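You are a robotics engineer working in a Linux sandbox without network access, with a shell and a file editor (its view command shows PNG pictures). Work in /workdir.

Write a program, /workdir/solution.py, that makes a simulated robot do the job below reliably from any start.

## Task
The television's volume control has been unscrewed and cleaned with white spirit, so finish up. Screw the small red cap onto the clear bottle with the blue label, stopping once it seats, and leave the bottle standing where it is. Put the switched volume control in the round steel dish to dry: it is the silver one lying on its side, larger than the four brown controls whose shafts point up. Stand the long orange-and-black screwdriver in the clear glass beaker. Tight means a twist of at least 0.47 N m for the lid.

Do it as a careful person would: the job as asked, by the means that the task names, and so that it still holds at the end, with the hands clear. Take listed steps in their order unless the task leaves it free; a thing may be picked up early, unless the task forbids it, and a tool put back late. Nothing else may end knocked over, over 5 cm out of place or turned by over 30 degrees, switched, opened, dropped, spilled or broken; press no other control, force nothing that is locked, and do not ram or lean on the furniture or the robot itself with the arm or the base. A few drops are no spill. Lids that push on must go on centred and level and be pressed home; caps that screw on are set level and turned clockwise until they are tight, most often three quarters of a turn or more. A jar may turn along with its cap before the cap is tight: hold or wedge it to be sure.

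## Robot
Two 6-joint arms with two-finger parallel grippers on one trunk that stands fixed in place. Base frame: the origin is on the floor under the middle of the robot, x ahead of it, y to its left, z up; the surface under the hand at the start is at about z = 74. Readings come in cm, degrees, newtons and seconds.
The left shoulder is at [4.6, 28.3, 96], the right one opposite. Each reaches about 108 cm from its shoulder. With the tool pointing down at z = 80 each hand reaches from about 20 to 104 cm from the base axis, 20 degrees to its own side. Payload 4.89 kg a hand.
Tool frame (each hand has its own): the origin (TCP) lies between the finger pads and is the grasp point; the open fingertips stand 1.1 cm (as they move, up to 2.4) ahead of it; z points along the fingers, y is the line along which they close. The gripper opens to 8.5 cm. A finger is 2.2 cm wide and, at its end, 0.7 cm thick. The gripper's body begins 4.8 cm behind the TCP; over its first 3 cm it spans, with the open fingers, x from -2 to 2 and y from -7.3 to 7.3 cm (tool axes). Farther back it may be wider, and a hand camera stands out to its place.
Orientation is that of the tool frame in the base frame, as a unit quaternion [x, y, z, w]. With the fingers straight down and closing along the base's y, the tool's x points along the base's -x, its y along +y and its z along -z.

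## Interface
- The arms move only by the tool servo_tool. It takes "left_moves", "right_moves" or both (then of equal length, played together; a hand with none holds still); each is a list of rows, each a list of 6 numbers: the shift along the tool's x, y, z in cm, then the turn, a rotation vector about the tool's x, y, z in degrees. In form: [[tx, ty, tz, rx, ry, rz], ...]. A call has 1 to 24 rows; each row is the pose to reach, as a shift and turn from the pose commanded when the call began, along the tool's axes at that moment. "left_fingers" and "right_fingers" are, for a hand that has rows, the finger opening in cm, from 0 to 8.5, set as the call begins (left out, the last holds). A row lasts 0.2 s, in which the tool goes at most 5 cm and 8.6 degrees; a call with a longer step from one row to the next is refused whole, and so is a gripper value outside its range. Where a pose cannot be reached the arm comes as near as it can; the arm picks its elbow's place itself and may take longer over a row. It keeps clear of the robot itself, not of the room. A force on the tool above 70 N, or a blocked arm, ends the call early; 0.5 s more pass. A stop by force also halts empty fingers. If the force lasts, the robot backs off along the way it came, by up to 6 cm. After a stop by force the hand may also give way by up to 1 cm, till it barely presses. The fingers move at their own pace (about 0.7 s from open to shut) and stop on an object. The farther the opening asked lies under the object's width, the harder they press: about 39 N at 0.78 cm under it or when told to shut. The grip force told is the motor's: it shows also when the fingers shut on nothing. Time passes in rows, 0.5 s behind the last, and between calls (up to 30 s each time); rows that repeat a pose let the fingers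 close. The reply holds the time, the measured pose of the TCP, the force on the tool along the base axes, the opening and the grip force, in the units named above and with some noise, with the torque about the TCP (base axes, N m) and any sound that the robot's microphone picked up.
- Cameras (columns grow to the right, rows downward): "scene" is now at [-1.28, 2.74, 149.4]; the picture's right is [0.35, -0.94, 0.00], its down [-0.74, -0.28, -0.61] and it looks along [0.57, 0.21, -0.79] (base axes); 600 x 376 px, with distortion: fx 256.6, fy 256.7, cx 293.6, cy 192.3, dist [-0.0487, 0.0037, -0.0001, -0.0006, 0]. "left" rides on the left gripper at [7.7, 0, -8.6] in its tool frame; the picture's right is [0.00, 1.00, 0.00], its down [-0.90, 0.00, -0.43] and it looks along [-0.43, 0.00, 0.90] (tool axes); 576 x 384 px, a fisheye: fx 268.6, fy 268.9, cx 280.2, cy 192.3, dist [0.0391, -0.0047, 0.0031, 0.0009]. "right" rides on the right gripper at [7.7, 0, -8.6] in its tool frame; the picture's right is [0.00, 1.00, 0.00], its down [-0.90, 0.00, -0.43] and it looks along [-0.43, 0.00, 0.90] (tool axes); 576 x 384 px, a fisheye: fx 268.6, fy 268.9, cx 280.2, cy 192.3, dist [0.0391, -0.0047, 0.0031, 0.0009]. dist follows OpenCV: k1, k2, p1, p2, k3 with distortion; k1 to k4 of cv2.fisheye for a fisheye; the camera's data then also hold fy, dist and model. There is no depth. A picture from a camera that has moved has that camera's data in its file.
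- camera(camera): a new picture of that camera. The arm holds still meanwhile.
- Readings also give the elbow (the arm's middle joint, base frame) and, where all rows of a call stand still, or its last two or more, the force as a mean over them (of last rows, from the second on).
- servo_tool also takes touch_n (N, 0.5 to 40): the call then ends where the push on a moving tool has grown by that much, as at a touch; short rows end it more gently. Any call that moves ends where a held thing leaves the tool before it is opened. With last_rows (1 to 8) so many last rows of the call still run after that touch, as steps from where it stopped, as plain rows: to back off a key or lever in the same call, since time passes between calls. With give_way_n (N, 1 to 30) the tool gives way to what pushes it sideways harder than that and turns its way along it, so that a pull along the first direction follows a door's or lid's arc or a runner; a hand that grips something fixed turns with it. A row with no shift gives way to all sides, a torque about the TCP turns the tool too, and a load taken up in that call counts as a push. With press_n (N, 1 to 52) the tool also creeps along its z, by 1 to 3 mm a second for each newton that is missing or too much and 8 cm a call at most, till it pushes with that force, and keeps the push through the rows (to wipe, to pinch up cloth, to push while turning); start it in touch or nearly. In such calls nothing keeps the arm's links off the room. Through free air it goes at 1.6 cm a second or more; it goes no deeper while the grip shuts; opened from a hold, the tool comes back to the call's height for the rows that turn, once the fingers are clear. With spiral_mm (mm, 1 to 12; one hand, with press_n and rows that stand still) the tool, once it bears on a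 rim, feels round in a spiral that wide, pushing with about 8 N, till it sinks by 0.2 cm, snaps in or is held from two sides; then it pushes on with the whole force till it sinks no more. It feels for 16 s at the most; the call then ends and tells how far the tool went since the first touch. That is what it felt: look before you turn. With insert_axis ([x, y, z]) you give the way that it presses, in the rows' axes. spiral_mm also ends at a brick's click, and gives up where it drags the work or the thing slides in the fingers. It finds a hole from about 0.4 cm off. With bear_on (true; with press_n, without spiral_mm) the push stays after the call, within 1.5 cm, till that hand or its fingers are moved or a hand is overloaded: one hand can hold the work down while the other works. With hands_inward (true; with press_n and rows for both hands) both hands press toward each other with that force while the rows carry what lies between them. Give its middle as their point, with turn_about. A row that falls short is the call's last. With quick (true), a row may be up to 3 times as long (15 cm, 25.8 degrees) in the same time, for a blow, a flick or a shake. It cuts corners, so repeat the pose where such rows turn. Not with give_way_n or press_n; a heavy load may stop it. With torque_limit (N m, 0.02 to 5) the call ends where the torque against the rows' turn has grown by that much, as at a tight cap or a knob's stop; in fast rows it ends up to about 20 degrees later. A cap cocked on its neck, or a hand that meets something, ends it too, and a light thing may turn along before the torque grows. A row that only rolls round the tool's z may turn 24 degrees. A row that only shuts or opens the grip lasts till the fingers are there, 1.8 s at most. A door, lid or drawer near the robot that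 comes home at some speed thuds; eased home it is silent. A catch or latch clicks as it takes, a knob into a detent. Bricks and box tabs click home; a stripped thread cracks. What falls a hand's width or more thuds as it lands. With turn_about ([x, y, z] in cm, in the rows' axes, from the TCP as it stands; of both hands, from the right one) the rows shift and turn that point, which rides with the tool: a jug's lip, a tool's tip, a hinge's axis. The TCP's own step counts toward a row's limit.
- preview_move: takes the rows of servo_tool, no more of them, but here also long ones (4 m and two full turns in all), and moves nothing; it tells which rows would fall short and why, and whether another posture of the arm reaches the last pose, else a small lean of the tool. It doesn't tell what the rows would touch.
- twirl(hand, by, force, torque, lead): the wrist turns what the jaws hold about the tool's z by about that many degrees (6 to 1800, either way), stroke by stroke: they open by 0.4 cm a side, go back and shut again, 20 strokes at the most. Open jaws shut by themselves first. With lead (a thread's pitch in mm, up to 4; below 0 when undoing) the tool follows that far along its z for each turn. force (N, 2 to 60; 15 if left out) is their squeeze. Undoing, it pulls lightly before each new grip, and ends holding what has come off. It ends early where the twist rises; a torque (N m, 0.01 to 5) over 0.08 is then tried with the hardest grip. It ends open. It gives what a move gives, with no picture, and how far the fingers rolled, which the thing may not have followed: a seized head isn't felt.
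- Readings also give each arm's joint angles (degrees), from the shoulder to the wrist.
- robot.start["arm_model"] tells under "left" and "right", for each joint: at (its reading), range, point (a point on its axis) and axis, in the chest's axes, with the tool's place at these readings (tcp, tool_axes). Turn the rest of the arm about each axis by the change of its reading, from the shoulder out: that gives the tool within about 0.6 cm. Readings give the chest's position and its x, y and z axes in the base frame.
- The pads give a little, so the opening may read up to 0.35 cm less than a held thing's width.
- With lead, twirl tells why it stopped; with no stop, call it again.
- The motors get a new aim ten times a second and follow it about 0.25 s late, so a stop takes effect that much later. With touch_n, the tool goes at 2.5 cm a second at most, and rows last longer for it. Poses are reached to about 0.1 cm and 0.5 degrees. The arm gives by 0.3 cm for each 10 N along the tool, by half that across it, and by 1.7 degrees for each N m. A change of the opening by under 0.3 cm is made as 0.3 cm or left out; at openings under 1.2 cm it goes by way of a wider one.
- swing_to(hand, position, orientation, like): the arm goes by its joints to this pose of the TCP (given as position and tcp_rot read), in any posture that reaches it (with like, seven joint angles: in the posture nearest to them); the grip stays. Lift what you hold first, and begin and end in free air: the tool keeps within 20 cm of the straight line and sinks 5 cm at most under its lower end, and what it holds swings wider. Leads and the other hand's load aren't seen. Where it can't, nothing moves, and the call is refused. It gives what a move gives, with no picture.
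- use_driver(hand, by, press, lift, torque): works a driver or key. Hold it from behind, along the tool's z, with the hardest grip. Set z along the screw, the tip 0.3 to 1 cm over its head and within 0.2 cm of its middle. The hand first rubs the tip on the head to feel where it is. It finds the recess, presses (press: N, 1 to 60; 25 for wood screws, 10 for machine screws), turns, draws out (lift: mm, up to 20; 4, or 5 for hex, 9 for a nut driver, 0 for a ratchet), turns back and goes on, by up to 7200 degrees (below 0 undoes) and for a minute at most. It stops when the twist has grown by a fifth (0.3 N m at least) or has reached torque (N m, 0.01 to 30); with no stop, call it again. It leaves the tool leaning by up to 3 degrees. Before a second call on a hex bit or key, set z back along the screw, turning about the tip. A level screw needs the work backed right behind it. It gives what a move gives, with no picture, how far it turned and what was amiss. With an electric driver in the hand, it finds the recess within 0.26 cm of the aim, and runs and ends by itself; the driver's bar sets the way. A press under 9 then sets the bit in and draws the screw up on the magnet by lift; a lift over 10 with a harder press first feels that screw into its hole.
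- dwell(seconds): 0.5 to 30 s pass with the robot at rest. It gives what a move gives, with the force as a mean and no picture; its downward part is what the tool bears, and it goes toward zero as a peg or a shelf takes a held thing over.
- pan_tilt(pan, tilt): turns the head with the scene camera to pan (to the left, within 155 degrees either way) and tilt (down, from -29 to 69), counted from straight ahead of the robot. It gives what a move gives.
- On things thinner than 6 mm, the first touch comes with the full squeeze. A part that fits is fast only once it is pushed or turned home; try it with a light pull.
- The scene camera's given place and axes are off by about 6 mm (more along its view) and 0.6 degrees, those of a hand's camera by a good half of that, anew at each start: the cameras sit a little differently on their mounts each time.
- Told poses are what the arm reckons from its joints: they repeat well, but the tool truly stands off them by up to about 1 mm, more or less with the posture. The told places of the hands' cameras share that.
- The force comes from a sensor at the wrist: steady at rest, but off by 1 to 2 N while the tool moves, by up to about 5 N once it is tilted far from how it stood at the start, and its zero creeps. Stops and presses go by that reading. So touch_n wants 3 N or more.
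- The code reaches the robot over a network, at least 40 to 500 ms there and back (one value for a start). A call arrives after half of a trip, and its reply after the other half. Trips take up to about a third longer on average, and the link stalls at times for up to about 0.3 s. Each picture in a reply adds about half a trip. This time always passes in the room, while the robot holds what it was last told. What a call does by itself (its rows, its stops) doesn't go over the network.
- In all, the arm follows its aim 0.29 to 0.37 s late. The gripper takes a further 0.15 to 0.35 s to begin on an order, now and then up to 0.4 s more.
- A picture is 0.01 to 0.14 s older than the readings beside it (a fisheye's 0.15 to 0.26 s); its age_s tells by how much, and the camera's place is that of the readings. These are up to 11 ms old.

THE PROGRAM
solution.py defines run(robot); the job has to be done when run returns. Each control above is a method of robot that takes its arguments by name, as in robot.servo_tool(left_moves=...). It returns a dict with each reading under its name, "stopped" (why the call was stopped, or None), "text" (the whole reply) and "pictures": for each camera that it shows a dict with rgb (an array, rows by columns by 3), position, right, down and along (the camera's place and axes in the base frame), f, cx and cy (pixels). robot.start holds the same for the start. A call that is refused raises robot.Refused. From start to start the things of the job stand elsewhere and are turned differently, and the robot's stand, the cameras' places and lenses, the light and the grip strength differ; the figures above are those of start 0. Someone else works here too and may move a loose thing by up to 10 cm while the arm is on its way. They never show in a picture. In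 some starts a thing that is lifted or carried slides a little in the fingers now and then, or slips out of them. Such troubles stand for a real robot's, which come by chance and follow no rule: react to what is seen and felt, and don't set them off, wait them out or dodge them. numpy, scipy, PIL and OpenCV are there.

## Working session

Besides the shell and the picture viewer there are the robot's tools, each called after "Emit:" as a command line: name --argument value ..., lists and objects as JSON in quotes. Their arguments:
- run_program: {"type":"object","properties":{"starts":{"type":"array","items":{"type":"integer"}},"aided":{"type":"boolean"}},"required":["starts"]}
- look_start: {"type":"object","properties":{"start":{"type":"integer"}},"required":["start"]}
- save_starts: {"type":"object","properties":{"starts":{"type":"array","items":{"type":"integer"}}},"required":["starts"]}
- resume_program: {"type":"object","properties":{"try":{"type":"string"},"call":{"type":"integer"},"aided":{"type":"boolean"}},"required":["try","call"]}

Start 0 reads:
t: 0.0
left_position: [50.75, 23.77, 111.97]
left_tcp_rot: [0.0, 1.0, 0.0, 0.0]
left_force: [0.0, 0.0, 0.0]
left_torque: [0.0, 0.0, 0.0]
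left_finger_gap: 8.53
left_gripper_force: 0.2
left_joint angles: [6.0, -3.7, 0.0, 97.0, 93.3, 90.0, 6.0]
left_elbow: [3.2, 41.6, 138.41]
right_position: [51.99, -20.89, 120.39]
right_tcp_rot: [0.0, 1.0, 0.0, 0.0]
right_force: [0.0, 0.0, 0.0]
right_torque: [0.0, 0.0, 0.0]
right_finger_gap: 8.53
right_gripper_force: 0.1
right_joint angles: [9.3, 0.1, 0.0, 81.0, 81.1, 90.0, 9.3]
right_elbow: [5.99, -41.3, 138.49]
chest position: [-0.01, -0.01, 95.99]
chest axes: [[1.0, -0.0002, 0.0], [0.0002, 1.0, 0.0], [0.0, 0.0, 1.0]]
head pan, tilt: [20.5, 52.6]
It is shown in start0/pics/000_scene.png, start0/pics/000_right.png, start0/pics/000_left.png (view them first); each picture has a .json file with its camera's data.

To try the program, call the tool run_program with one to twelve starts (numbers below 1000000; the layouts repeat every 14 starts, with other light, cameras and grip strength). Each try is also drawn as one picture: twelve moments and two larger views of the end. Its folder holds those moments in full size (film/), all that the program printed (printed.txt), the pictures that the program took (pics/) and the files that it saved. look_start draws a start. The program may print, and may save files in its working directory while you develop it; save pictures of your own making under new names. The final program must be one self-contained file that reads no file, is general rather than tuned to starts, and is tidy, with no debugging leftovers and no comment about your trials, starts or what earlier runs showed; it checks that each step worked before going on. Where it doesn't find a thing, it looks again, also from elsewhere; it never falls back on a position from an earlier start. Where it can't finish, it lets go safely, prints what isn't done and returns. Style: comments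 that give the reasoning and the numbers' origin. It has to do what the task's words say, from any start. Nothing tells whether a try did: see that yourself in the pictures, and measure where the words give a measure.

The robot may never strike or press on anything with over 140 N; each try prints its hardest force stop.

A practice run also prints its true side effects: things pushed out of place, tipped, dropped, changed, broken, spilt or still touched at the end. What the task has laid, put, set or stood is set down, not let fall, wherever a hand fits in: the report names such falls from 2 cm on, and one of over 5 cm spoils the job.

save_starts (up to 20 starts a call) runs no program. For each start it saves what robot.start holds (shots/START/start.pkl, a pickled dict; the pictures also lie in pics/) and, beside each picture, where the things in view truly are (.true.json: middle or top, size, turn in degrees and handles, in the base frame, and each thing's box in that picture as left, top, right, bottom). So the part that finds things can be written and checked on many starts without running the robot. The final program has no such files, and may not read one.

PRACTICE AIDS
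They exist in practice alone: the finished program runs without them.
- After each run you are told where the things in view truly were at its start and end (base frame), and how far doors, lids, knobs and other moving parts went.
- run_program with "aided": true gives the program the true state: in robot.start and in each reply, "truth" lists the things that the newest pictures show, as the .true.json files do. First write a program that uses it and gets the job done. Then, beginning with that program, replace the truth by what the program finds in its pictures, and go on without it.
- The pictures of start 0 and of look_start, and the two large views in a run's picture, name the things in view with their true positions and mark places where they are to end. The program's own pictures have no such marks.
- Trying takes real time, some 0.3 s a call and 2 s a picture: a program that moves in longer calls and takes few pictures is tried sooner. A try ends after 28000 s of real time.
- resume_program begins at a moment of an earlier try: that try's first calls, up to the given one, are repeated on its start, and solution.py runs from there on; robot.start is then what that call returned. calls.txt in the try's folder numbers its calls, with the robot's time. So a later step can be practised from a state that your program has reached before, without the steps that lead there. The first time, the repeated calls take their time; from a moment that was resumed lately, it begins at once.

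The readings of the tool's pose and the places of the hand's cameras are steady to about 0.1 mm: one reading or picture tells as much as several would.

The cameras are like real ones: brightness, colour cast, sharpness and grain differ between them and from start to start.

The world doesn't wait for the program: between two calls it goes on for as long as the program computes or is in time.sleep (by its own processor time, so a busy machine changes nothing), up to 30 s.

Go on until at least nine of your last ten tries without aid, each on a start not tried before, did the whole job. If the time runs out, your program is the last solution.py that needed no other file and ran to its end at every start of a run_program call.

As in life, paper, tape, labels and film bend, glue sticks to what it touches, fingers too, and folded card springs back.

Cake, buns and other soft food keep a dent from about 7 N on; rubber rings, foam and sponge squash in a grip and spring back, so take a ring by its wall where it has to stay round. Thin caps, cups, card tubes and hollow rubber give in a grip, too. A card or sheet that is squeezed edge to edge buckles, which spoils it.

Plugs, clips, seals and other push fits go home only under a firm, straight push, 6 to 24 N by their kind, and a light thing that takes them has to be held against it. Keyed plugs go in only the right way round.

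```bash
cd /workdir; ls -laR . | head -50; cat start0/pics/*.json; nproc; free -g; python3 -c "import cv2, scipy, numpy; print(cv2.__version__, scipy.__version__, numpy.__version__)"; pip list 2>/dev/null
```

```text
.:
total 16
drwxr-xr-x  4 agent agent 4096 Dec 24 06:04 .
drwxr-xr-x 22 root  root  4096 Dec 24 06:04 ..
drwxr-xr-x  2 agent agent 4096 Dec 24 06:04 pics
drwxr-xr-x  3 agent agent 4096 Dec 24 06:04 start0

./pics:
total 8
drwxr-xr-x 2 agent agent 4096 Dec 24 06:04 .
drwxr-xr-x 4 agent agent 4096 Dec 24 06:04 ..

./start0:
total 12
drwxr-xr-x 3 agent agent 4096 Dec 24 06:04 .
drwxr-xr-x 4 agent agent 4096 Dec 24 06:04 ..
drwxr-xr-x 2 agent agent 4096 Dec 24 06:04 pics

./start0/pics:
total 940
drwxr-xr-x 2 agent agent   4096 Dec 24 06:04 .
drwxr-xr-x 3 agent agent   4096 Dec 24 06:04 ..
-rw-r--r-- 1 agent agent    267 Jan  1  1970 000_left.json
-rw-r--r-- 1 agent agent 324382 Jan  1  1970 000_left.png
-rw-r--r-- 1 agent agent    271 Jan  1  1970 000_right.json
-rw-r--r-- 1 agent agent 323654 Jan  1  1970 000_right.png
-rw-r--r-- 1 agent agent    274 Jan  1  1970 000_scene.json
-rw-r--r-- 1 agent agent 282959 Jan  1  1970 000_scene.png
{"position": [43.02, 23.82, 120.48], "right": [0.0018, 1.0, 0.0], "down": [0.9028, -0.0016, 0.4299], "along": [0.4299, -0.0008, -0.9028], "f": 268.6, "cx": 280.2, "cy": 192.3, "fy": 268.9, "dist": [0.0391, -0.0047, 0.0031, 0.0009], "model": "fisheye", "age_s": 0.155}{"position": [44.27, -20.88, 128.91], "right": [0.0019, 1.0, 0.0004], "down": [0.9027, -0.0018, 0.4303], "along": [0.4303, -0.0005, -0.9027], "f": 268.6, "cx": 280.2, "cy": 192.3, "fy": 268.9, "dist": [0.0391, -0.0047, 0.0031, 0.0009], "model": "fisheye", "age_s": 0.189}{"position": [-1.28, 2.74, 149.4], "right": [0.3502, -0.9367, 0.0], "down": [-0.7438, -0.2781, -0.6078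], "along": [0.5693, 0.2128, -0.7941], "f": 256.6, "cx": 293.6, "cy": 192.3, "fy": 256.7, "dist": [-0.0487, 0.0037, -0.0001, -0.0006, 0], "model": "radial", "age_s": 0.118}2
               total        used        free      shared  buff/cache   available
Mem:               3           0           3           0           0           3
Swap:              0           0           0
4.12.0 1.16.1 2.3.5
```

View /workdir/start0/pics/000_scene.png

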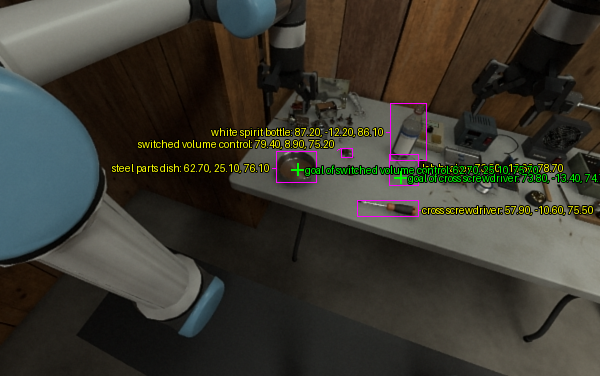

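View /workdir/start0/pics/000_right.png

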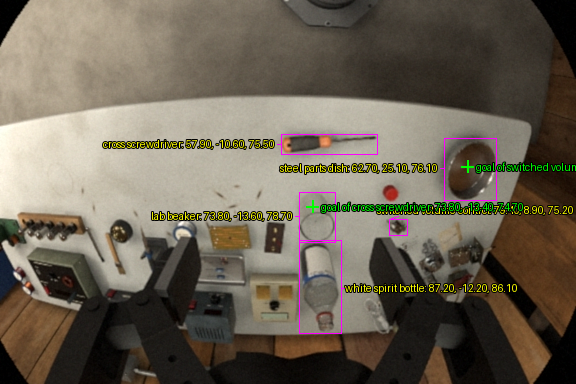

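View /workdir/start0/pics/000_left.png

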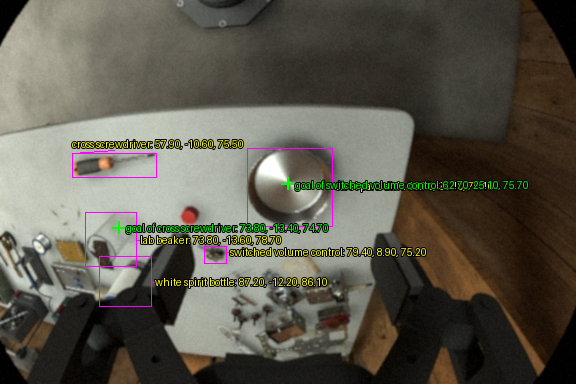

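Emit:
save_starts --starts '[0,1,2,3,4,5,6,7,8,9,10,11,12,13,14,15,16,17,18,19]'

```text
shots/0: start.pkl, pics/000_scene.true.json, pics/000_right.true.json, pics/000_left.true.json
shots/1: start.pkl, pics/000_scene.true.json, pics/000_right.true.json, pics/000_left.true.json
shots/2: start.pkl, pics/000_scene.true.json, pics/000_right.true.json, pics/000_left.true.json
shots/3: start.pkl, pics/000_scene.true.json, pics/000_right.true.json, pics/000_left.true.json
shots/4: start.pkl, pics/000_scene.true.json, pics/000_right.true.json, pics/000_left.true.json
shots/5: start.pkl, pics/000_scene.true.json, pics/000_right.true.json, pics/000_left.true.json
shots/6: start.pkl, pics/000_scene.true.json, pics/000_right.true.json, pics/000_left.true.json
shots/7: start.pkl, pics/000_scene.true.json, pics/000_right.true.json, pics/000_left.true.json
shots/8: start.pkl, pics/000_scene.true.json, pics/000_right.true.json, pics/000_left.true.json
shots/9: start.pkl, pics/000_scene.true.json, pics/000_right.true.json, pics/000_left.true.json
shots/10: start.pkl, pics/000_scene.true.json, pics/000_right.true.json, pics/000_left.true.json
shots/11: start.pkl, pics/000_scene.true.json, pics/000_right.true.json, pics/000_left.true.json
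shots/12: start.pkl, pics/000_scene.true.json, pics/000_right.true.json, pics/000_left.true.json
shots/13: start.pkl, pics/000_scene.true.json, pics/000_right.true.json, pics/000_left.true.json
shots/14: start.pkl, pics/000_scene.true.json, pics/000_right.true.json, pics/000_left.true.json
shots/15: start.pkl, pics/000_scene.true.json, pics/000_right.true.json, pics/000_left.true.json
shots/16: start.pkl, pics/000_scene.true.json, pics/000_right.true.json, pics/000_left.true.json
shots/17: start.pkl, pics/000_scene.true.json, pics/000_right.true.json, pics/000_left.true.json
shots/18: start.pkl, pics/000_scene.true.json, pics/000_right.true.json, pics/000_left.true.json
shots/19: start.pkl, pics/000_scene.true.json, pics/000_right.true.json, pics/000_left.true.json
```

```bash
cd /workdir; ls -R shots/0; cat shots/0/pics/*.true.json; python3 -c "
import pickle
s=pickle.load(open('shots/0/start.pkl','rb'))
for k,v in s.items():
    if k=='pictures':
        for c,p in v.items(): print(c,{a:(b if a!='rgb' else b.shape) for a,b in p.items()})
    else: print(k,repr(v))
"
```

```text
shots/0:
pics
start.pkl

shots/0/pics:
000_left.json
000_left.png
000_left.true.json
000_right.json
000_right.png
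000_right.true.json
000_scene.json
000_scene.png
000_scene.true.json
{"time_s": 0.0, "things": [{"name": "white spirit bottle", "centre": [87.2, -12.2, 86.1], "size": [7.6, 7.6, 24.3], "yaw": 24.0, "tilt": 0, "foot_top_z": [74.0, 98.3], "box": [99, 256, 151, 306]}, {"name": "switched volume control", "centre": [79.4, 8.9, 75.2], "size": [4.0, 3.6, 2.4], "yaw": -129.0, "tilt": 0, "foot_top_z": [74.0, 76.4], "box": [204, 246, 226, 263]}, {"name": "steel parts dish", "centre": [62.7, 25.1, 76.1], "size": [15.0, 14.6, 4.2], "yaw": -175.0, "tilt": 0, "foot_top_z": [74.0, 78.2], "box": [247, 148, 332, 226]}, {"name": "cross screwdriver", "centre": [57.9, -10.6, 75.5], "size": [20.4, 3.4, 3.1], "yaw": 96.0, "tilt": 0, "foot_top_z": [74.0, 77.1], "handles": [[58.5, -16.2, 75.5]], "box": [72, 153, 156, 177]}, {"name": "lab beaker", "centre": [73.8, -13.6, 78.7], "size": [7.5, 7.1, 9.5], "yaw": 88.0, "tilt": 0, "foot_top_z": [74.0, 83.5], "box": [85, 212, 136, 266]}]}{"time_s": 0.0, "things": [{"name": "white spirit bottle", "centre": [87.2, -12.2, 86.1], "size": [7.6, 7.6, 24.3], "yaw": 24.0, "tilt": 0, "foot_top_z": [74.0, 98.3], "box": [299, 240, 341, 333]}, {"name": "switched volume control", "centre": [79.4, 8.9, 75.2], "size": [4.0, 3.6, 2.4], "yaw": -129.0, "tilt": 0, "foot_top_z": [74.0, 76.4], "box": [389, 219, 407, 235]}, {"name": "steel parts dish", "centre": [62.7, 25.1, 76.1], "size": [15.0, 14.6, 4.2], "yaw": -175.0, "tilt": 0, "foot_top_z": [74.0, 78.2], "box": [444, 138, 496, 200]}, {"name": "cross screwdriver", "centre": [57.9, -10.6, 75.5], "size": [20.4, 3.4, 3.1], "yaw": 96.0, "tilt": 0, "foot_top_z": [74.0, 77.1], "handles": [[58.5, -16.2, 75.5]], "box": [281, 134, 377, 154]}, {"name": "lab beaker", "centre": [73.8, -13.6, 78.7], "size": [7.5, 7.1, 9.5], "yaw":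 88.0, "tilt": 0, "foot_top_z": [74.0, 83.5], "box": [299, 192, 335, 242]}]}{"time_s": 0.0, "things": [{"name": "white spirit bottle", "centre": [87.2, -12.2, 86.1], "size": [7.6, 7.6, 24.3], "yaw": 24.0, "tilt": 0, "foot_top_z": [74.0, 98.3], "box": [390, 103, 426, 160]}, {"name": "switched volume control", "centre": [79.4, 8.9, 75.2], "size": [4.0, 3.6, 2.4], "yaw": -129.0, "tilt": 0, "foot_top_z": [74.0, 76.4], "box": [341, 148, 352, 157]}, {"name": "steel parts dish", "centre": [62.7, 25.1, 76.1], "size": [15.0, 14.6, 4.2], "yaw": -175.0, "tilt": 0, "foot_top_z": [74.0, 78.2], "box": [276, 151, 316, 182]}, {"name": "cross screwdriver", "centre": [57.9, -10.6, 75.5], "size": [20.4, 3.4, 3.1], "yaw": 96.0, "tilt": 0, "foot_top_z": [74.0, 77.1], "handles": [[58.5, -16.2, 75.5]], "box": [357, 200, 418, 216]}, {"name": "lab beaker", "centre": [73.8, -13.6, 78.7], "size": [7.5, 7.1, 9.5], "yaw": 88.0, "tilt": 0, "foot_top_z": [74.0, 83.5], "box": [389, 154, 418, 185]}]}stopped None
text 't: 0.0\nleft_position: [50.75, 23.77, 111.97]\nleft_tcp_rot: [0.0, 1.0, 0.0, 0.0]\nleft_force: [0.0, 0.0, 0.0]\nleft_torque: [0.0, 0.0, 0.0]\nleft_finger_gap: 8.53\nleft_gripper_force: 0.2\nleft_joint angles: [6.0, -3.7, 0.0, 97.0, 93.3, 90.0, 6.0]\nleft_elbow: [3.2, 41.6, 138.41]\nright_position: [51.99, -20.89, 120.39]\nright_tcp_rot: [0.0, 1.0, 0.0, 0.0]\nright_force: [0.0, 0.0, 0.0]\nright_torque: [0.0, 0.0, 0.0]\nright_finger_gap: 8.53\nright_gripper_force: 0.1\nright_joint angles: [9.3, 0.1, 0.0, 81.0, 81.1, 90.0, 9.3]\nright_elbow: [5.99, -41.3, 138.49]\nchest position: [-0.01, -0.01, 95.99]\nchest axes: [[1.0, -0.0002, 0.0], [0.0002, 1.0, 0.0], [0.0, 0.0, 1.0]]\nhead pan, tilt: [20.5, 52.6]'
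t 0.0
left_position [50.75, 23.77, 111.97]
left_tcp_rot [0.0, 1.0, 0.0, 0.0]
left_force [0.0, 0.0, 0.0]
left_torque [0.0, 0.0, 0.0]
left_finger_gap 8.53
left_gripper_force 0.2
left_joint angles [6.0, -3.7, 0.0, 97.0, 93.3, 90.0, 6.0]
left_elbow [3.2, 41.6, 138.41]
right_position [51.99, -20.89, 120.39]
right_tcp_rot [0.0, 1.0, 0.0, 0.0]
right_force [0.0, 0.0, 0.0]
right_torque [0.0, 0.0, 0.0]
right_finger_gap 8.53
right_gripper_force 0.1
right_joint angles [9.3, 0.1, 0.0, 81.0, 81.1, 90.0, 9.3]
right_elbow [5.99, -41.3, 138.49]
chest position [-0.01, -0.01, 95.99]
chest axes [[1.0, -0.0002, 0.0], [0.0002, 1.0, 0.0], [0.0, 0.0, 1.0]]
head pan, tilt [20.5, 52.6]
scene {'position': array([ -1.28,   2.74, 149.4 ]), 'right': array([ 0.3502, -0.9367,  0.    ]), 'down': array([-0.7438, -0.2781, -0.6078]), 'along': array([ 0.5693,  0.2128, -0.7941]), 'f': 256.6, 'cx': 293.6, 'cy': 192.3, 'fy': 256.7, 'dist': array([-0.0487,  0.0037, -0.0001, -0.0006,  0.    ]), 'model': 'radial', 'age_s': 0.118, 'rgb': (376, 600, 3)}
right {'position': array([ 44.27, -20.88, 128.91]), 'right': array([1.9e-03, 1.0e+00, 4.0e-04]), 'down': array([ 0.9027, -0.0018,  0.4303]), 'along': array([ 4.303e-01, -5.000e-04, -9.027e-01]), 'f': 268.6, 'cx': 280.2, 'cy': 192.3, 'fy': 268.9, 'dist': array([ 0.0391, -0.0047,  0.0031,  0.0009]), 'model': 'fisheye', 'age_s': 0.189, 'rgb': (384, 576, 3)}
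left {'position': array([ 43.02,  23.82, 120.48]), 'right': array([0.0018, 1.    , 0.    ]), 'down': array([ 0.9028, -0.0016,  0.4299]), 'along': array([ 4.299e-01, -8.000e-04, -9.028e-01]), 'f': 268.6, 'cx': 280.2, 'cy': 192.3, 'fy': 268.9, 'dist': array([ 0.0391, -0.0047,  0.0031,  0.0009]), 'model': 'fisheye', 'age_s': 0.155, 'rgb': (384, 576, 3)}
arm_model {'left': {'at': [6.03, -3.68, 0.0, 96.96, 93.29, 89.99, 6.02], 'range': [[-170.0, 170.0], [-95.0, 112.0], [0.0, 0.0], [2.0, 164.0], [-66.0, 273.0], [-170.0, 170.0], [-175.0, 175.0]], 'point': [[6.0, 42.0, 0.0], [4.55, 28.28, 0.0], [4.55, 28.28, 0.0], [3.22, 41.59, 42.41], [42.14, 37.48, 40.17], [40.8, 24.85, 40.17], [50.75, 23.79, 30.17]], 'axis': [[0.0, 0.0, -1.0], [0.1051, 0.9945, 0.0], [0.0, 0.0, 0.0], [0.1051, 0.9945, 0.0], [-0.1051, -0.9945, 0.0], [0.9945, -0.1051, 0.0002], [-0.0001, 0.0001, 1.0]], 'slides': [False, False, False, False, False, False, False], 'tcp': [50.75, 23.79, 15.96], 'tool_axes': [[-1.0, 0.0002, -0.0001], [0.0002, 1.0, -0.0001], [0.0001, -0.0001, -1.0]]}, 'right': {'at': [9.32, 0.1, 0.0, 81.0, 81.14, 90.0, 9.31], 'range': [[-170.0, 170.0], [-95.0, 112.0], [0.0, 0.0], [2.0, 164.0], [-66.0, 273.0], [-170.0, 170.0], [-175.0, 175.0]], 'point': [[6.0, -42.0, 0.0], [3.77, -28.38, 0.0], [3.77, -28.38, 0.0], [5.96, -41.3, 42.5], [44.18, -35.03, 48.56], [42.12, -22.5, 48.56], [52.0, -20.88, 38.57]], 'axis': [[0.0, 0.0, 1.0], [-0.1619, 0.9868, 0.0], [0.0, 0.0, 0.0], [-0.1619, 0.9868, 0.0], [0.1619, -0.9868, 0.0], [-0.9868, -0.1619, -0.0007], [0.0006, 0.0002, -1.0]], 'slides': [False, False, False, False, False, False, False], 'tcp': [52.01, -20.87, 24.37], 'tool_axes': [[-1.0, -0.0001, -0.0006], [-0.0001, 1.0, 0.0002], [0.0006, 0.0002, -1.0]]}}
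```

```bash
cd /workdir; cat > summ.py <<'E'
import json,pickle,glob
for s in range(20):
    st=pickle.load(open(f'shots/{s}/start.pkl','rb'))
    T={}
    for c in ['scene','left','right']:
        for t in json.load(open(f'shots/{s}/pics/000_{c}.true.json'))['things']:
            T[t['name']]=t
    print(s,st['left_position'],st['right_position'],st['head pan, tilt'],st['left_tcp_rot'],st['right_tcp_rot'], st['pictures']['scene']['position'], st['pictures']['scene']['f'],st['pictures']['left']['f'])
    for n,t in sorted(T.items()): print('    ',n,t['centre'],t['size'],t['yaw'],t['tilt'],t['foot_top_z'],t.get('handles'))
E
python3 summ.py
python3 - <<'E'
from PIL import Image
for g in range(4):
    W=Image.new('RGB',(600+576*2,384*4))
    for i in range(4):
        s=g*4+i
        for j,c in enumerate(['scene','right','left']):
            W.paste(Image.open(f'/workdir/shots/{s}/pics/000_{c}.png'),([0,600,1176][j],384*i))
    W.save(f'/workdir/pics/m{g}.png')
E
```

```text
0 [50.75, 23.77, 111.97] [51.99, -20.89, 120.39] [20.5, 52.6] [0.0, 1.0, 0.0, 0.0] [0.0, 1.0, 0.0, 0.0] [ -1.28   2.74 149.4 ] 256.6 268.6
     cross screwdriver [57.9, -10.6, 75.5] [20.4, 3.4, 3.1] 96.0 0 [74.0, 77.1] [[58.5, -16.2, 75.5]]
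     lab beaker [73.8, -13.6, 78.7] [7.5, 7.1, 9.5] 88.0 0 [74.0, 83.5] None
     steel parts dish [62.7, 25.1, 76.1] [15.0, 14.6, 4.2] -175.0 0 [74.0, 78.2] None
     switched volume control [79.4, 8.9, 75.2] [4.0, 3.6, 2.4] -129.0 0 [74.0, 76.4] None
     white spirit bottle [87.2, -12.2, 86.1] [7.6, 7.6, 24.3] 24.0 0 [74.0, 98.3] None
1 [58.86, 23.98, 114.03] [51.64, -21.59, 121.25] [8.8, 46.8] [0.0, 1.0, 0.0, 0.0] [0.001, 1.0, 0.0, -0.001] [ -0.32   1.29 150.23] 297.6 268.6
     cross screwdriver [62.4, -7.6, 75.5] [20.4, 3.4, 3.1] -73.0 0 [74.0, 77.1] [[60.7, -2.2, 75.5]]
     lab beaker [69.0, -36.8, 78.7] [7.5, 7.1, 9.5] 94.0 0 [74.0, 83.5] None
     lid [70.0, 10.0, 75.1] [3.5, 3.5, 2.2] -90.0 0 [74.0, 76.2] None
     steel parts dish [55.8, 28.7, 76.1] [15.0, 14.6, 4.2] -167.0 0 [74.0, 78.2] None
     switched volume control [97.3, 4.5, 75.2] [4.0, 3.6, 2.4] -58.0 0 [74.0, 76.4] None
     white spirit bottle [87.5, -5.9, 86.1] [7.6, 7.6, 24.3] -145.0 0 [74.0, 98.3] None
2 [54.81, 37.91, 115.72] [52.56, -19.45, 120.19] [9.6, 44.2] [0.0, 1.0, 0.0, 0.0] [0.0, 1.0, 0.0, 0.0] [-1.0000e-01  1.4400e+00  1.5061e+02] 318.5 268.6
     cross screwdriver [57.0, 7.2, 75.5] [20.4, 3.4, 3.1] 152.0 0 [74.0, 77.1] [[62.0, 4.6, 75.5]]
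     lab beaker [73.1, 1.6, 78.7] [7.5, 7.1, 9.5] -163.0 0 [74.0, 83.5] None
     steel parts dish [56.1, 38.5, 76.1] [15.0, 14.6, 4.2] -86.0 0 [74.0, 78.2] None
     switched volume control [103.2, 8.8, 75.2] [4.0, 3.6, 2.4] 82.0 0 [74.0, 76.4] None
     white spirit bottle [88.9, -3.3, 86.1] [7.6, 7.6, 24.3] -51.0 0 [74.0, 98.3] None
3 [53.16, 17.69, 116.86] [50.79, -23.77, 114.63] [-8.6, 35.9] [0.001, 1.0, 0.0, 0.0] [0.0, 1.0, 0.0, 0.0] [  0.52  -1.38 151.9 ] 255.2 268.6
     cross screwdriver [53.9, -15.7, 75.5] [20.4, 3.4, 3.1] 42.0 0 [74.0, 77.1] [[49.7, -19.5, 75.5]]
     lab beaker [66.2, -38.8, 78.7] [7.5, 7.1, 9.5] 158.0 0 [74.0, 83.5] None
     steel parts dish [59.5, 16.6, 76.1] [15.0, 14.6, 4.2] -127.0 0 [74.0, 78.2] None
     switched volume control [95.4, -5.0, 75.2] [4.0, 3.6, 2.4] 0.0 0 [74.0, 76.4] None
     white spirit bottle [80.7, -6.5, 86.1] [7.6, 7.6, 24.3] 136.0 0 [74.0, 98.3] None
4 [52.46, 19.84, 112.22] [55.37, -37.64, 122.21] [-7.7, 41.3] [0.0, 1.0, 0.0, 0.0] [0.0, 1.0, -0.002, 0.001] [  0.16  -1.19 151.05] 336.2 268.6
     cross screwdriver [68.3, -18.2, 75.5] [20.4, 3.4, 3.1] 177.0 0 [74.0, 77.1] [[73.9, -18.5, 75.5]]
     lab beaker [63.9, -32.1, 78.7] [7.5, 7.1, 9.5] -127.0 0 [74.0, 83.5] None
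     steel parts dish [59.6, 27.1, 76.1] [15.0, 14.6, 4.2] 91.0 0 [74.0, 78.2] None
     switched volume control [98.4, 0.5, 75.2] [4.0, 3.6, 2.4] -108.0 0 [74.0, 76.4] None
     white spirit bottle [88.5, -15.8, 86.1] [7.6, 7.6, 24.3] 179.0 0 [74.0, 98.3] None
5 [51.1, 23.08, 113.58] [51.38, -22.45, 118.41] [-7.9, 37.4] [0.0, 1.0, 0.0, 0.0] [0.001, 1.0, 0.001, 0.002] [  0.45  -1.26 151.67] 305.3 268.6
     cross screwdriver [57.0, -14.8, 75.5] [20.4, 3.4, 3.1] 47.0 0 [74.0, 77.1] [[53.1, -18.9, 75.5]]
     lab beaker [72.0, -34.4, 78.7] [7.5, 7.1, 9.5] 26.0 0 [74.0, 83.5] None
     steel parts dish [58.6, 28.0, 76.1] [15.0, 14.6, 4.2] -179.0 0 [74.0, 78.2] None
     switched volume control [84.8, -0.8, 75.2] [4.0, 3.6, 2.4] 95.0 0 [74.0, 76.4] None
     white spirit bottle [95.2, -1.9, 86.1] [7.6, 7.6, 24.3] 151.0 0 [74.0, 98.3] None
6 [53.19, 17.67, 114.76] [44.72, -15.96, 122.03] [-8.3, 53.8] [0.0, 1.0, 0.0, 0.0] [-0.001, 1.0, 0.0, 0.002] [ -1.    -1.11 149.24] 274.3 268.6
     cross screwdriver [57.8, -29.4, 75.5] [20.4, 3.4, 3.1] 120.0 0 [74.0, 77.1] [[60.6, -34.3, 75.5]]
     lab beaker [53.6, -5.6, 78.7] [7.5, 7.1, 9.5] 129.0 0 [74.0, 83.5] None
     lid [70.0, 5.0, 75.1] [3.5, 3.5, 2.2] -90.0 0 [74.0, 76.2] None
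     steel parts dish [57.4, 30.4, 76.1] [15.0, 14.6, 4.2] 74.0 0 [74.0, 78.2] None
     switched volume control [92.2, 1.2, 75.2] [4.0, 3.6, 2.4] 3.0 0 [74.0, 76.4] None
     white spirit bottle [80.7, -7.1, 86.1] [7.6, 7.6, 24.3] -72.0 0 [74.0, 98.3] None
7 [45.13, 14.56, 121.93] [52.34, -20.24, 118.09] [15.1, 44.9] [0.0, 1.0, 0.0, 0.001] [0.0, 1.0, 0.0, 0.001] [ -0.34   2.23 150.52] 289.9 268.6
     cross screwdriver [54.7, -22.6, 75.5] [20.4, 3.4, 3.1] -71.0 0 [74.0, 77.1] [[52.8, -17.3, 75.5]]
     lab beaker [69.8, -11.8, 78.7] [7.5, 7.1, 9.5] -162.0 0 [74.0, 83.5] None
     steel parts dish [67.4, 31.4, 76.1] [15.0, 14.6, 4.2] 103.0 0 [74.0, 78.2] None
     switched volume control [79.8, 5.6, 75.2] [4.0, 3.6, 2.4] 35.0 0 [74.0, 76.4] None
     white spirit bottle [84.9, -9.0, 86.1] [7.6, 7.6, 24.3] -12.0 0 [74.0, 98.3] None
8 [52.05, 20.99, 119.01] [47.97, -28.95, 111.52] [-0.1, 38.8] [0.0, 1.0, 0.0, 0.0] [0.0, 1.0, 0.001, 0.0] [ 4.4000e-01 -2.0000e-02  1.5144e+02] 289.8 268.6
     cross screwdriver [63.5, -33.6, 75.5] [20.4, 3.4, 3.1] 67.0 0 [74.0, 77.1] [[61.3, -38.8, 75.5]]
     lab beaker [47.4, -32.9, 78.7] [7.5, 7.1, 9.5] 19.0 0 [74.0, 83.5] None
     steel parts dish [59.6, 23.6, 76.1] [15.0, 14.6, 4.2] 107.0 0 [74.0, 78.2] None
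     switched volume control [93.8, 3.0, 75.2] [4.0, 3.6, 2.4] 155.0 0 [74.0, 76.4] None
     white spirit bottle [81.2, -9.7, 86.1] [7.6, 7.6, 24.3] -161.0 0 [74.0, 98.3] None
9 [50.74, 23.85, 120.97] [52.28, -20.36, 117.03] [5.2, 39.9] [0.0, 1.0, 0.0, 0.0] [0.0, 1.0, 0.0, 0.001] [  0.83   0.86 150.85] 266.4 268.6
     cross screwdriver [53.8, -2.3, 75.5] [20.4, 3.4, 3.1] 121.0 0 [74.0, 77.1] [[56.7, -7.1, 75.5]]
     lab beaker [58.4, -21.8, 78.7] [7.5, 7.1, 9.5] -127.0 0 [74.0, 83.5] None
     steel parts dish [55.8, 27.5, 76.1] [15.0, 14.6, 4.2] -4.0 0 [74.0, 78.2] None
     switched volume control [80.4, 17.9, 75.2] [4.0, 3.6, 2.4] -2.0 0 [74.0, 76.4] None
     white spirit bottle [91.9, -1.7, 86.1] [7.6, 7.6, 24.3] 126.0 0 [74.0, 98.3] None
10 [58.18, 18.73, 112.0] [51.6, -21.88, 117.1] [-7.1, 47.0] [0.0, 1.0, -0.001, 0.0] [0.0, 1.0, 0.0, 0.0] [ -0.29  -1.03 150.2 ] 320.0 268.6
     cross screwdriver [61.1, -11.6, 75.5] [20.4, 3.4, 3.1] 100.0 0 [74.0, 77.1] [[62.1, -17.2, 75.5]]
     lab beaker [70.8, -44.0, 78.7] [7.5, 7.1, 9.5] 37.0 0 [74.0, 83.5] None
     lid [75.0, 5.0, 75.1] [3.5, 3.5, 2.2] -90.0 0 [74.0, 76.2] None
     steel parts dish [70.2, 33.6, 76.1] [15.0, 14.6, 4.2] 179.0 0 [74.0, 78.2] None
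     switched volume control [94.9, 3.7, 75.2] [4.0, 3.6, 2.4] 78.0 0 [74.0, 76.4] None
     white spirit bottle [79.8, -2.7, 86.1] [7.6, 7.6, 24.3] 171.0 0 [74.0, 98.3] None
11 [52.08, 20.81, 113.6] [52.59, -31.74, 122.26] [8.7, 46.5] [0.0, 1.0, 0.0, 0.001] [0.0, 1.0, 0.0, 0.0] [ -0.28   1.27 150.27] 309.2 268.6
     cross screwdriver [68.4, -34.1, 75.5] [20.4, 3.4, 3.1] -177.0 0 [74.0, 77.1] [[74.0, -33.8, 75.5]]
     lab beaker [66.4, -7.5, 78.7] [7.5, 7.1, 9.5] -145.0 0 [74.0, 83.5] None
     steel parts dish [70.3, 20.1, 76.1] [15.0, 14.6, 4.2] 17.0 0 [74.0, 78.2] None
     switched volume control [86.3, 5.1, 75.2] [4.0, 3.6, 2.4] -16.0 0 [74.0, 76.4] None
     white spirit bottle [89.4, -9.1, 86.1] [7.6, 7.6, 24.3] 90.0 0 [74.0, 98.3] None
12 [63.22, 26.61, 112.83] [50.05, -25.18, 116.26] [3.9, 38.0] [0.0, 1.0, -0.001, 0.0] [0.0, 1.0, 0.0, 0.0] [  0.46   0.62 151.56] 297.8 268.6
     cross screwdriver [72.8, -3.4, 75.5] [20.4, 3.4, 3.1] 0.0 0 [74.0, 77.1] [[67.1, -3.5, 75.5]]
     lab beaker [56.9, -20.0, 78.7] [7.5, 7.1, 9.5] -141.0 0 [74.0, 83.5] None
     lid [70.0, 5.0, 75.1] [3.5, 3.5, 2.2] -90.0 0 [74.0, 76.2] None
     steel parts dish [59.1, 37.2, 76.1] [15.0, 14.6, 4.2] -90.0 0 [74.0, 78.2] None
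     switched volume control [84.7, 4.5, 75.2] [4.0, 3.6, 2.4] -27.0 0 [74.0, 76.4] None
     taped neon lamp packet [84.5, 28.1, 74.3] [9.6, 10.7, 0.6] -90.0 0 [74.0, 74.6] None
     white spirit bottle [91.4, -8.4, 86.1] [7.6, 7.6, 24.3] -58.0 0 [74.0, 98.3] None
13 [51.87, 28.88, 116.61] [50.69, -23.97, 116.37] [-7.4, 39.8] [0.0, 1.0, 0.0, -0.001] [0.001, 1.0, 0.0, 0.001] [  0.29  -1.16 151.28] 280.8 268.6
     cross screwdriver [60.4, -12.2, 75.5] [20.4, 3.4, 3.1] 38.0 0 [74.0, 77.1] [[55.9, -15.7, 75.5]]
     lab beaker [76.0, -4.0, 78.7] [7.5, 7.1, 9.5] -8.0 0 [74.0, 83.5] None
     steel parts dish [64.5, 20.4, 76.1] [15.0, 14.6, 4.2] -31.0 0 [74.0, 78.2] None
     switched volume control [85.6, 8.1, 75.2] [4.0, 3.6, 2.4] -126.0 0 [74.0, 76.4] None
     white spirit bottle [88.5, -5.3, 86.1] [7.6, 7.6, 24.3] -49.0 0 [74.0, 98.3] None
14 [49.76, 25.84, 114.85] [50.67, -23.98, 122.25] [10.2, 38.4] [0.0, 1.0, 0.0, 0.0] [0.0, 1.0, 0.0, 0.0] [  0.32   1.6  151.5 ] 338.1 268.6
     cross screwdriver [57.9, -10.6, 75.5] [20.4, 3.4, 3.1] 96.0 0 [74.0, 77.1] [[58.5, -16.2, 75.5]]
     lab beaker [73.8, -13.6, 78.7] [7.5, 7.1, 9.5] 88.0 0 [74.0, 83.5] None
     steel parts dish [62.7, 25.1, 76.1] [15.0, 14.6, 4.2] -175.0 0 [74.0, 78.2] None
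     switched volume control [79.4, 8.9, 75.2] [4.0, 3.6, 2.4] -129.0 0 [74.0, 76.4] None
     white spirit bottle [87.2, -12.2, 86.1] [7.6, 7.6, 24.3] 24.0 0 [74.0, 98.3] None
15 [52.77, 18.86, 118.24] [51.44, -22.29, 118.4] [-6.0, 41.1] [0.0, 1.0, 0.0, 0.001] [0.001, 1.0, 0.0, 0.002] [  0.21  -0.92 151.08] 273.3 268.6
     cross screwdriver [62.4, -7.6, 75.5] [20.4, 3.4, 3.1] -73.0 0 [74.0, 77.1] [[60.7, -2.2, 75.5]]
     lab beaker [69.0, -36.8, 78.7] [7.5, 7.1, 9.5] 94.0 0 [74.0, 83.5] None
     steel parts dish [55.8, 28.7, 76.1] [15.0, 14.6, 4.2] -167.0 0 [74.0, 78.2] None
     switched volume control [97.3, 4.5, 75.2] [4.0, 3.6, 2.4] -58.0 0 [74.0, 76.4] None
     white spirit bottle [87.5, -5.9, 86.1] [7.6, 7.6, 24.3] -145.0 0 [74.0, 98.3] None
16 [53.45, 36.96, 111.55] [46.22, -10.57, 120.3] [17.4, 49.2] [0.001, 1.0, 0.0, 0.0] [0.0, 1.0, 0.0, 0.0] [ -0.81   2.43 149.89] 305.2 268.6
     cross screwdriver [57.0, 7.2, 75.5] [20.4, 3.4, 3.1] 152.0 0 [74.0, 77.1] [[62.0, 4.6, 75.5]]
     lab beaker [73.1, 1.6, 78.7] [7.5, 7.1, 9.5] -163.0 0 [74.0, 83.5] None
     steel parts dish [56.1, 38.5, 76.1] [15.0, 14.6, 4.2] -86.0 0 [74.0, 78.2] None
     switched volume control [103.2, 8.8, 75.2] [4.0, 3.6, 2.4] 82.0 0 [74.0, 76.4] None
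     white spirit bottle [88.9, -3.3, 86.1] [7.6, 7.6, 24.3] -51.0 0 [74.0, 98.3] None
17 [46.56, 8.96, 120.01] [51.26, -33.33, 111.47] [-11.7, 41.1] [0.0, 1.0, 0.0, 0.0] [0.0, 1.0, 0.0, 0.0] [ 8.0000e-02 -1.8000e+00  1.5108e+02] 288.8 268.6
     cross screwdriver [53.9, -15.7, 75.5] [20.4, 3.4, 3.1] 42.0 0 [74.0, 77.1] [[49.7, -19.5, 75.5]]
     lab beaker [66.2, -38.8, 78.7] [7.5, 7.1, 9.5] 158.0 0 [74.0, 83.5] None
     steel parts dish [59.5, 16.6, 76.1] [15.0, 14.6, 4.2] -127.0 0 [74.0, 78.2] None
     switched volume control [95.4, -5.0, 75.2] [4.0, 3.6, 2.4] 0.0 0 [74.0, 76.4] None
     white spirit bottle [80.7, -6.5, 86.1] [7.6, 7.6, 24.3] 136.0 0 [74.0, 98.3] None
18 [52.79, 18.83, 112.34] [51.23, -31.54, 119.18] [5.0, 46.9] [0.0, 1.0, 0.0, 0.0] [0.001, 1.0, 0.0, 0.001] [ -0.26   0.74 150.2 ] 264.9 268.6
     cross screwdriver [68.3, -18.2, 75.5] [20.4, 3.4, 3.1] 177.0 0 [74.0, 77.1] [[73.9, -18.5, 75.5]]
     lab beaker [63.9, -32.1, 78.7] [7.5, 7.1, 9.5] -127.0 0 [74.0, 83.5] None
     lid [70.0, 0.0, 75.1] [3.5, 3.5, 2.2] -90.0 0 [74.0, 76.2] None
     steel parts dish [59.6, 27.1, 76.1] [15.0, 14.6, 4.2] 91.0 0 [74.0, 78.2] None
     switched volume control [98.4, 0.5, 75.2] [4.0, 3.6, 2.4] -108.0 0 [74.0, 76.4] None
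     white spirit bottle [88.5, -15.8, 86.1] [7.6, 7.6, 24.3] 179.0 0 [74.0, 98.3] None
19 [53.92, 15.34, 116.73] [50.84, -23.63, 118.59] [-8.0, 46.6] [0.0, 1.0, 0.0, 0.0] [0.001, 1.0, 0.0, 0.0] [ -0.29  -1.17 150.24] 292.0 268.6
     cross screwdriver [57.0, -14.8, 75.5] [20.4, 3.4, 3.1] 47.0 0 [74.0, 77.1] [[53.1, -18.9, 75.5]]
     lab beaker [72.0, -34.4, 78.7] [7.5, 7.1, 9.5] 26.0 0 [74.0, 83.5] None
     steel parts dish [58.6, 28.0, 76.1] [15.0, 14.6, 4.2] -179.0 0 [74.0, 78.2] None
     switched volume control [84.8, -0.8, 75.2] [4.0, 3.6, 2.4] 95.0 0 [74.0, 76.4] None
     white spirit bottle [95.2, -1.9, 86.1] [7.6, 7.6, 24.3] 151.0 0 [74.0, 98.3] None
```

View /workdir/pics/m0.png

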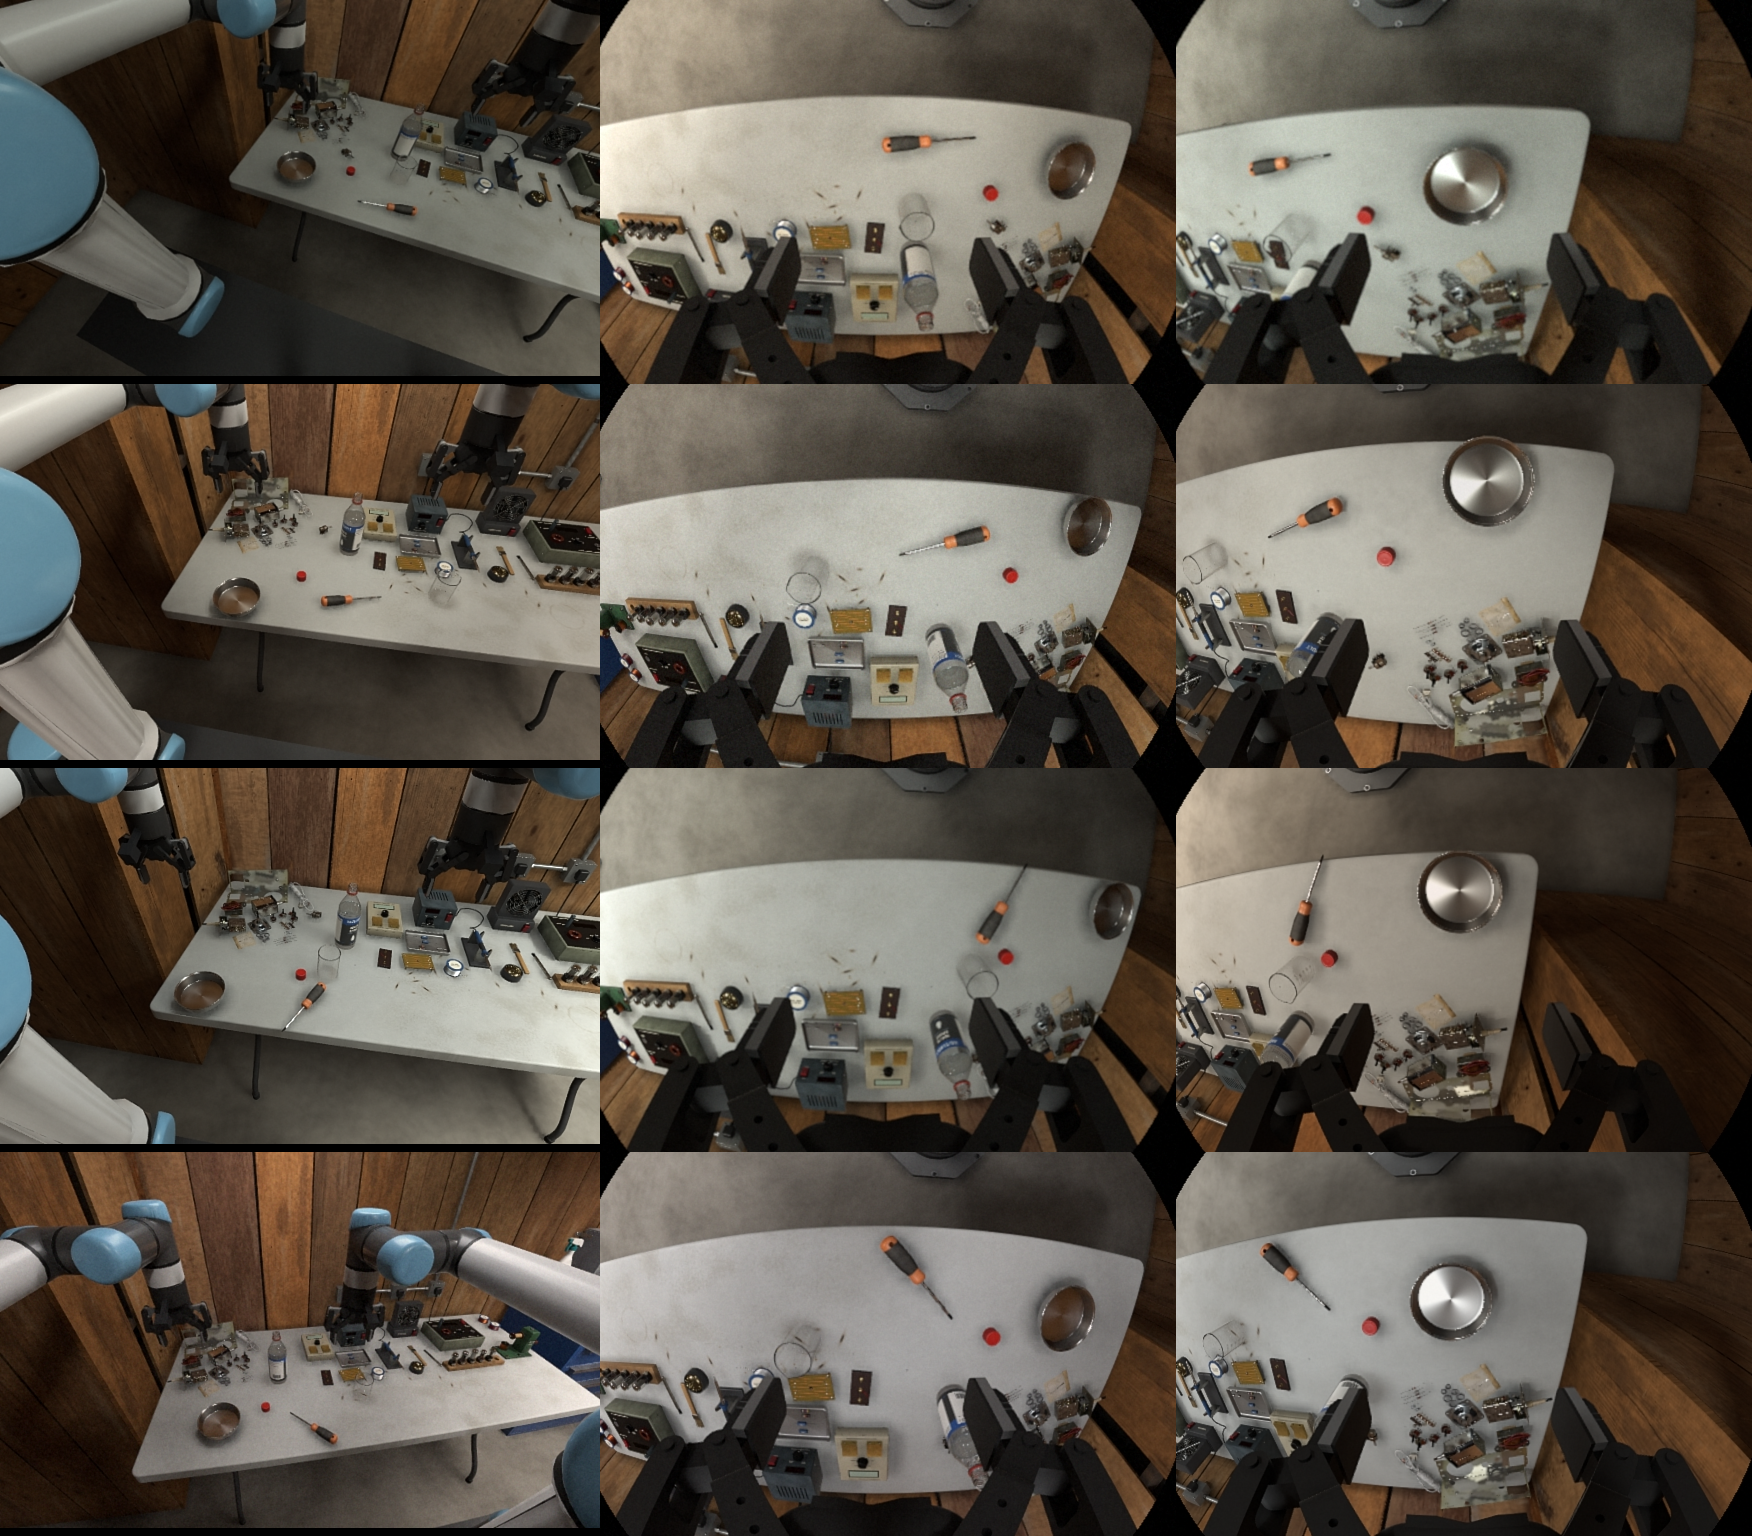

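```bash
cd /workdir; python3 - <<'E'
from PIL import Image
W=Image.new('RGB',(600*3,376*4))
for i in range(10):
    s=i+4
    W.paste(Image.open(f'/workdir/shots/{s}/pics/000_scene.png'),(600*(i%3),376*(i//3)))
W.save(f'/workdir/pics/ms.png')
Image.open('shots/1/pics/000_left.png').resize((1728,1152),Image.LANCZOS).save('pics/z.png')
E
```

```text
(no output)
```

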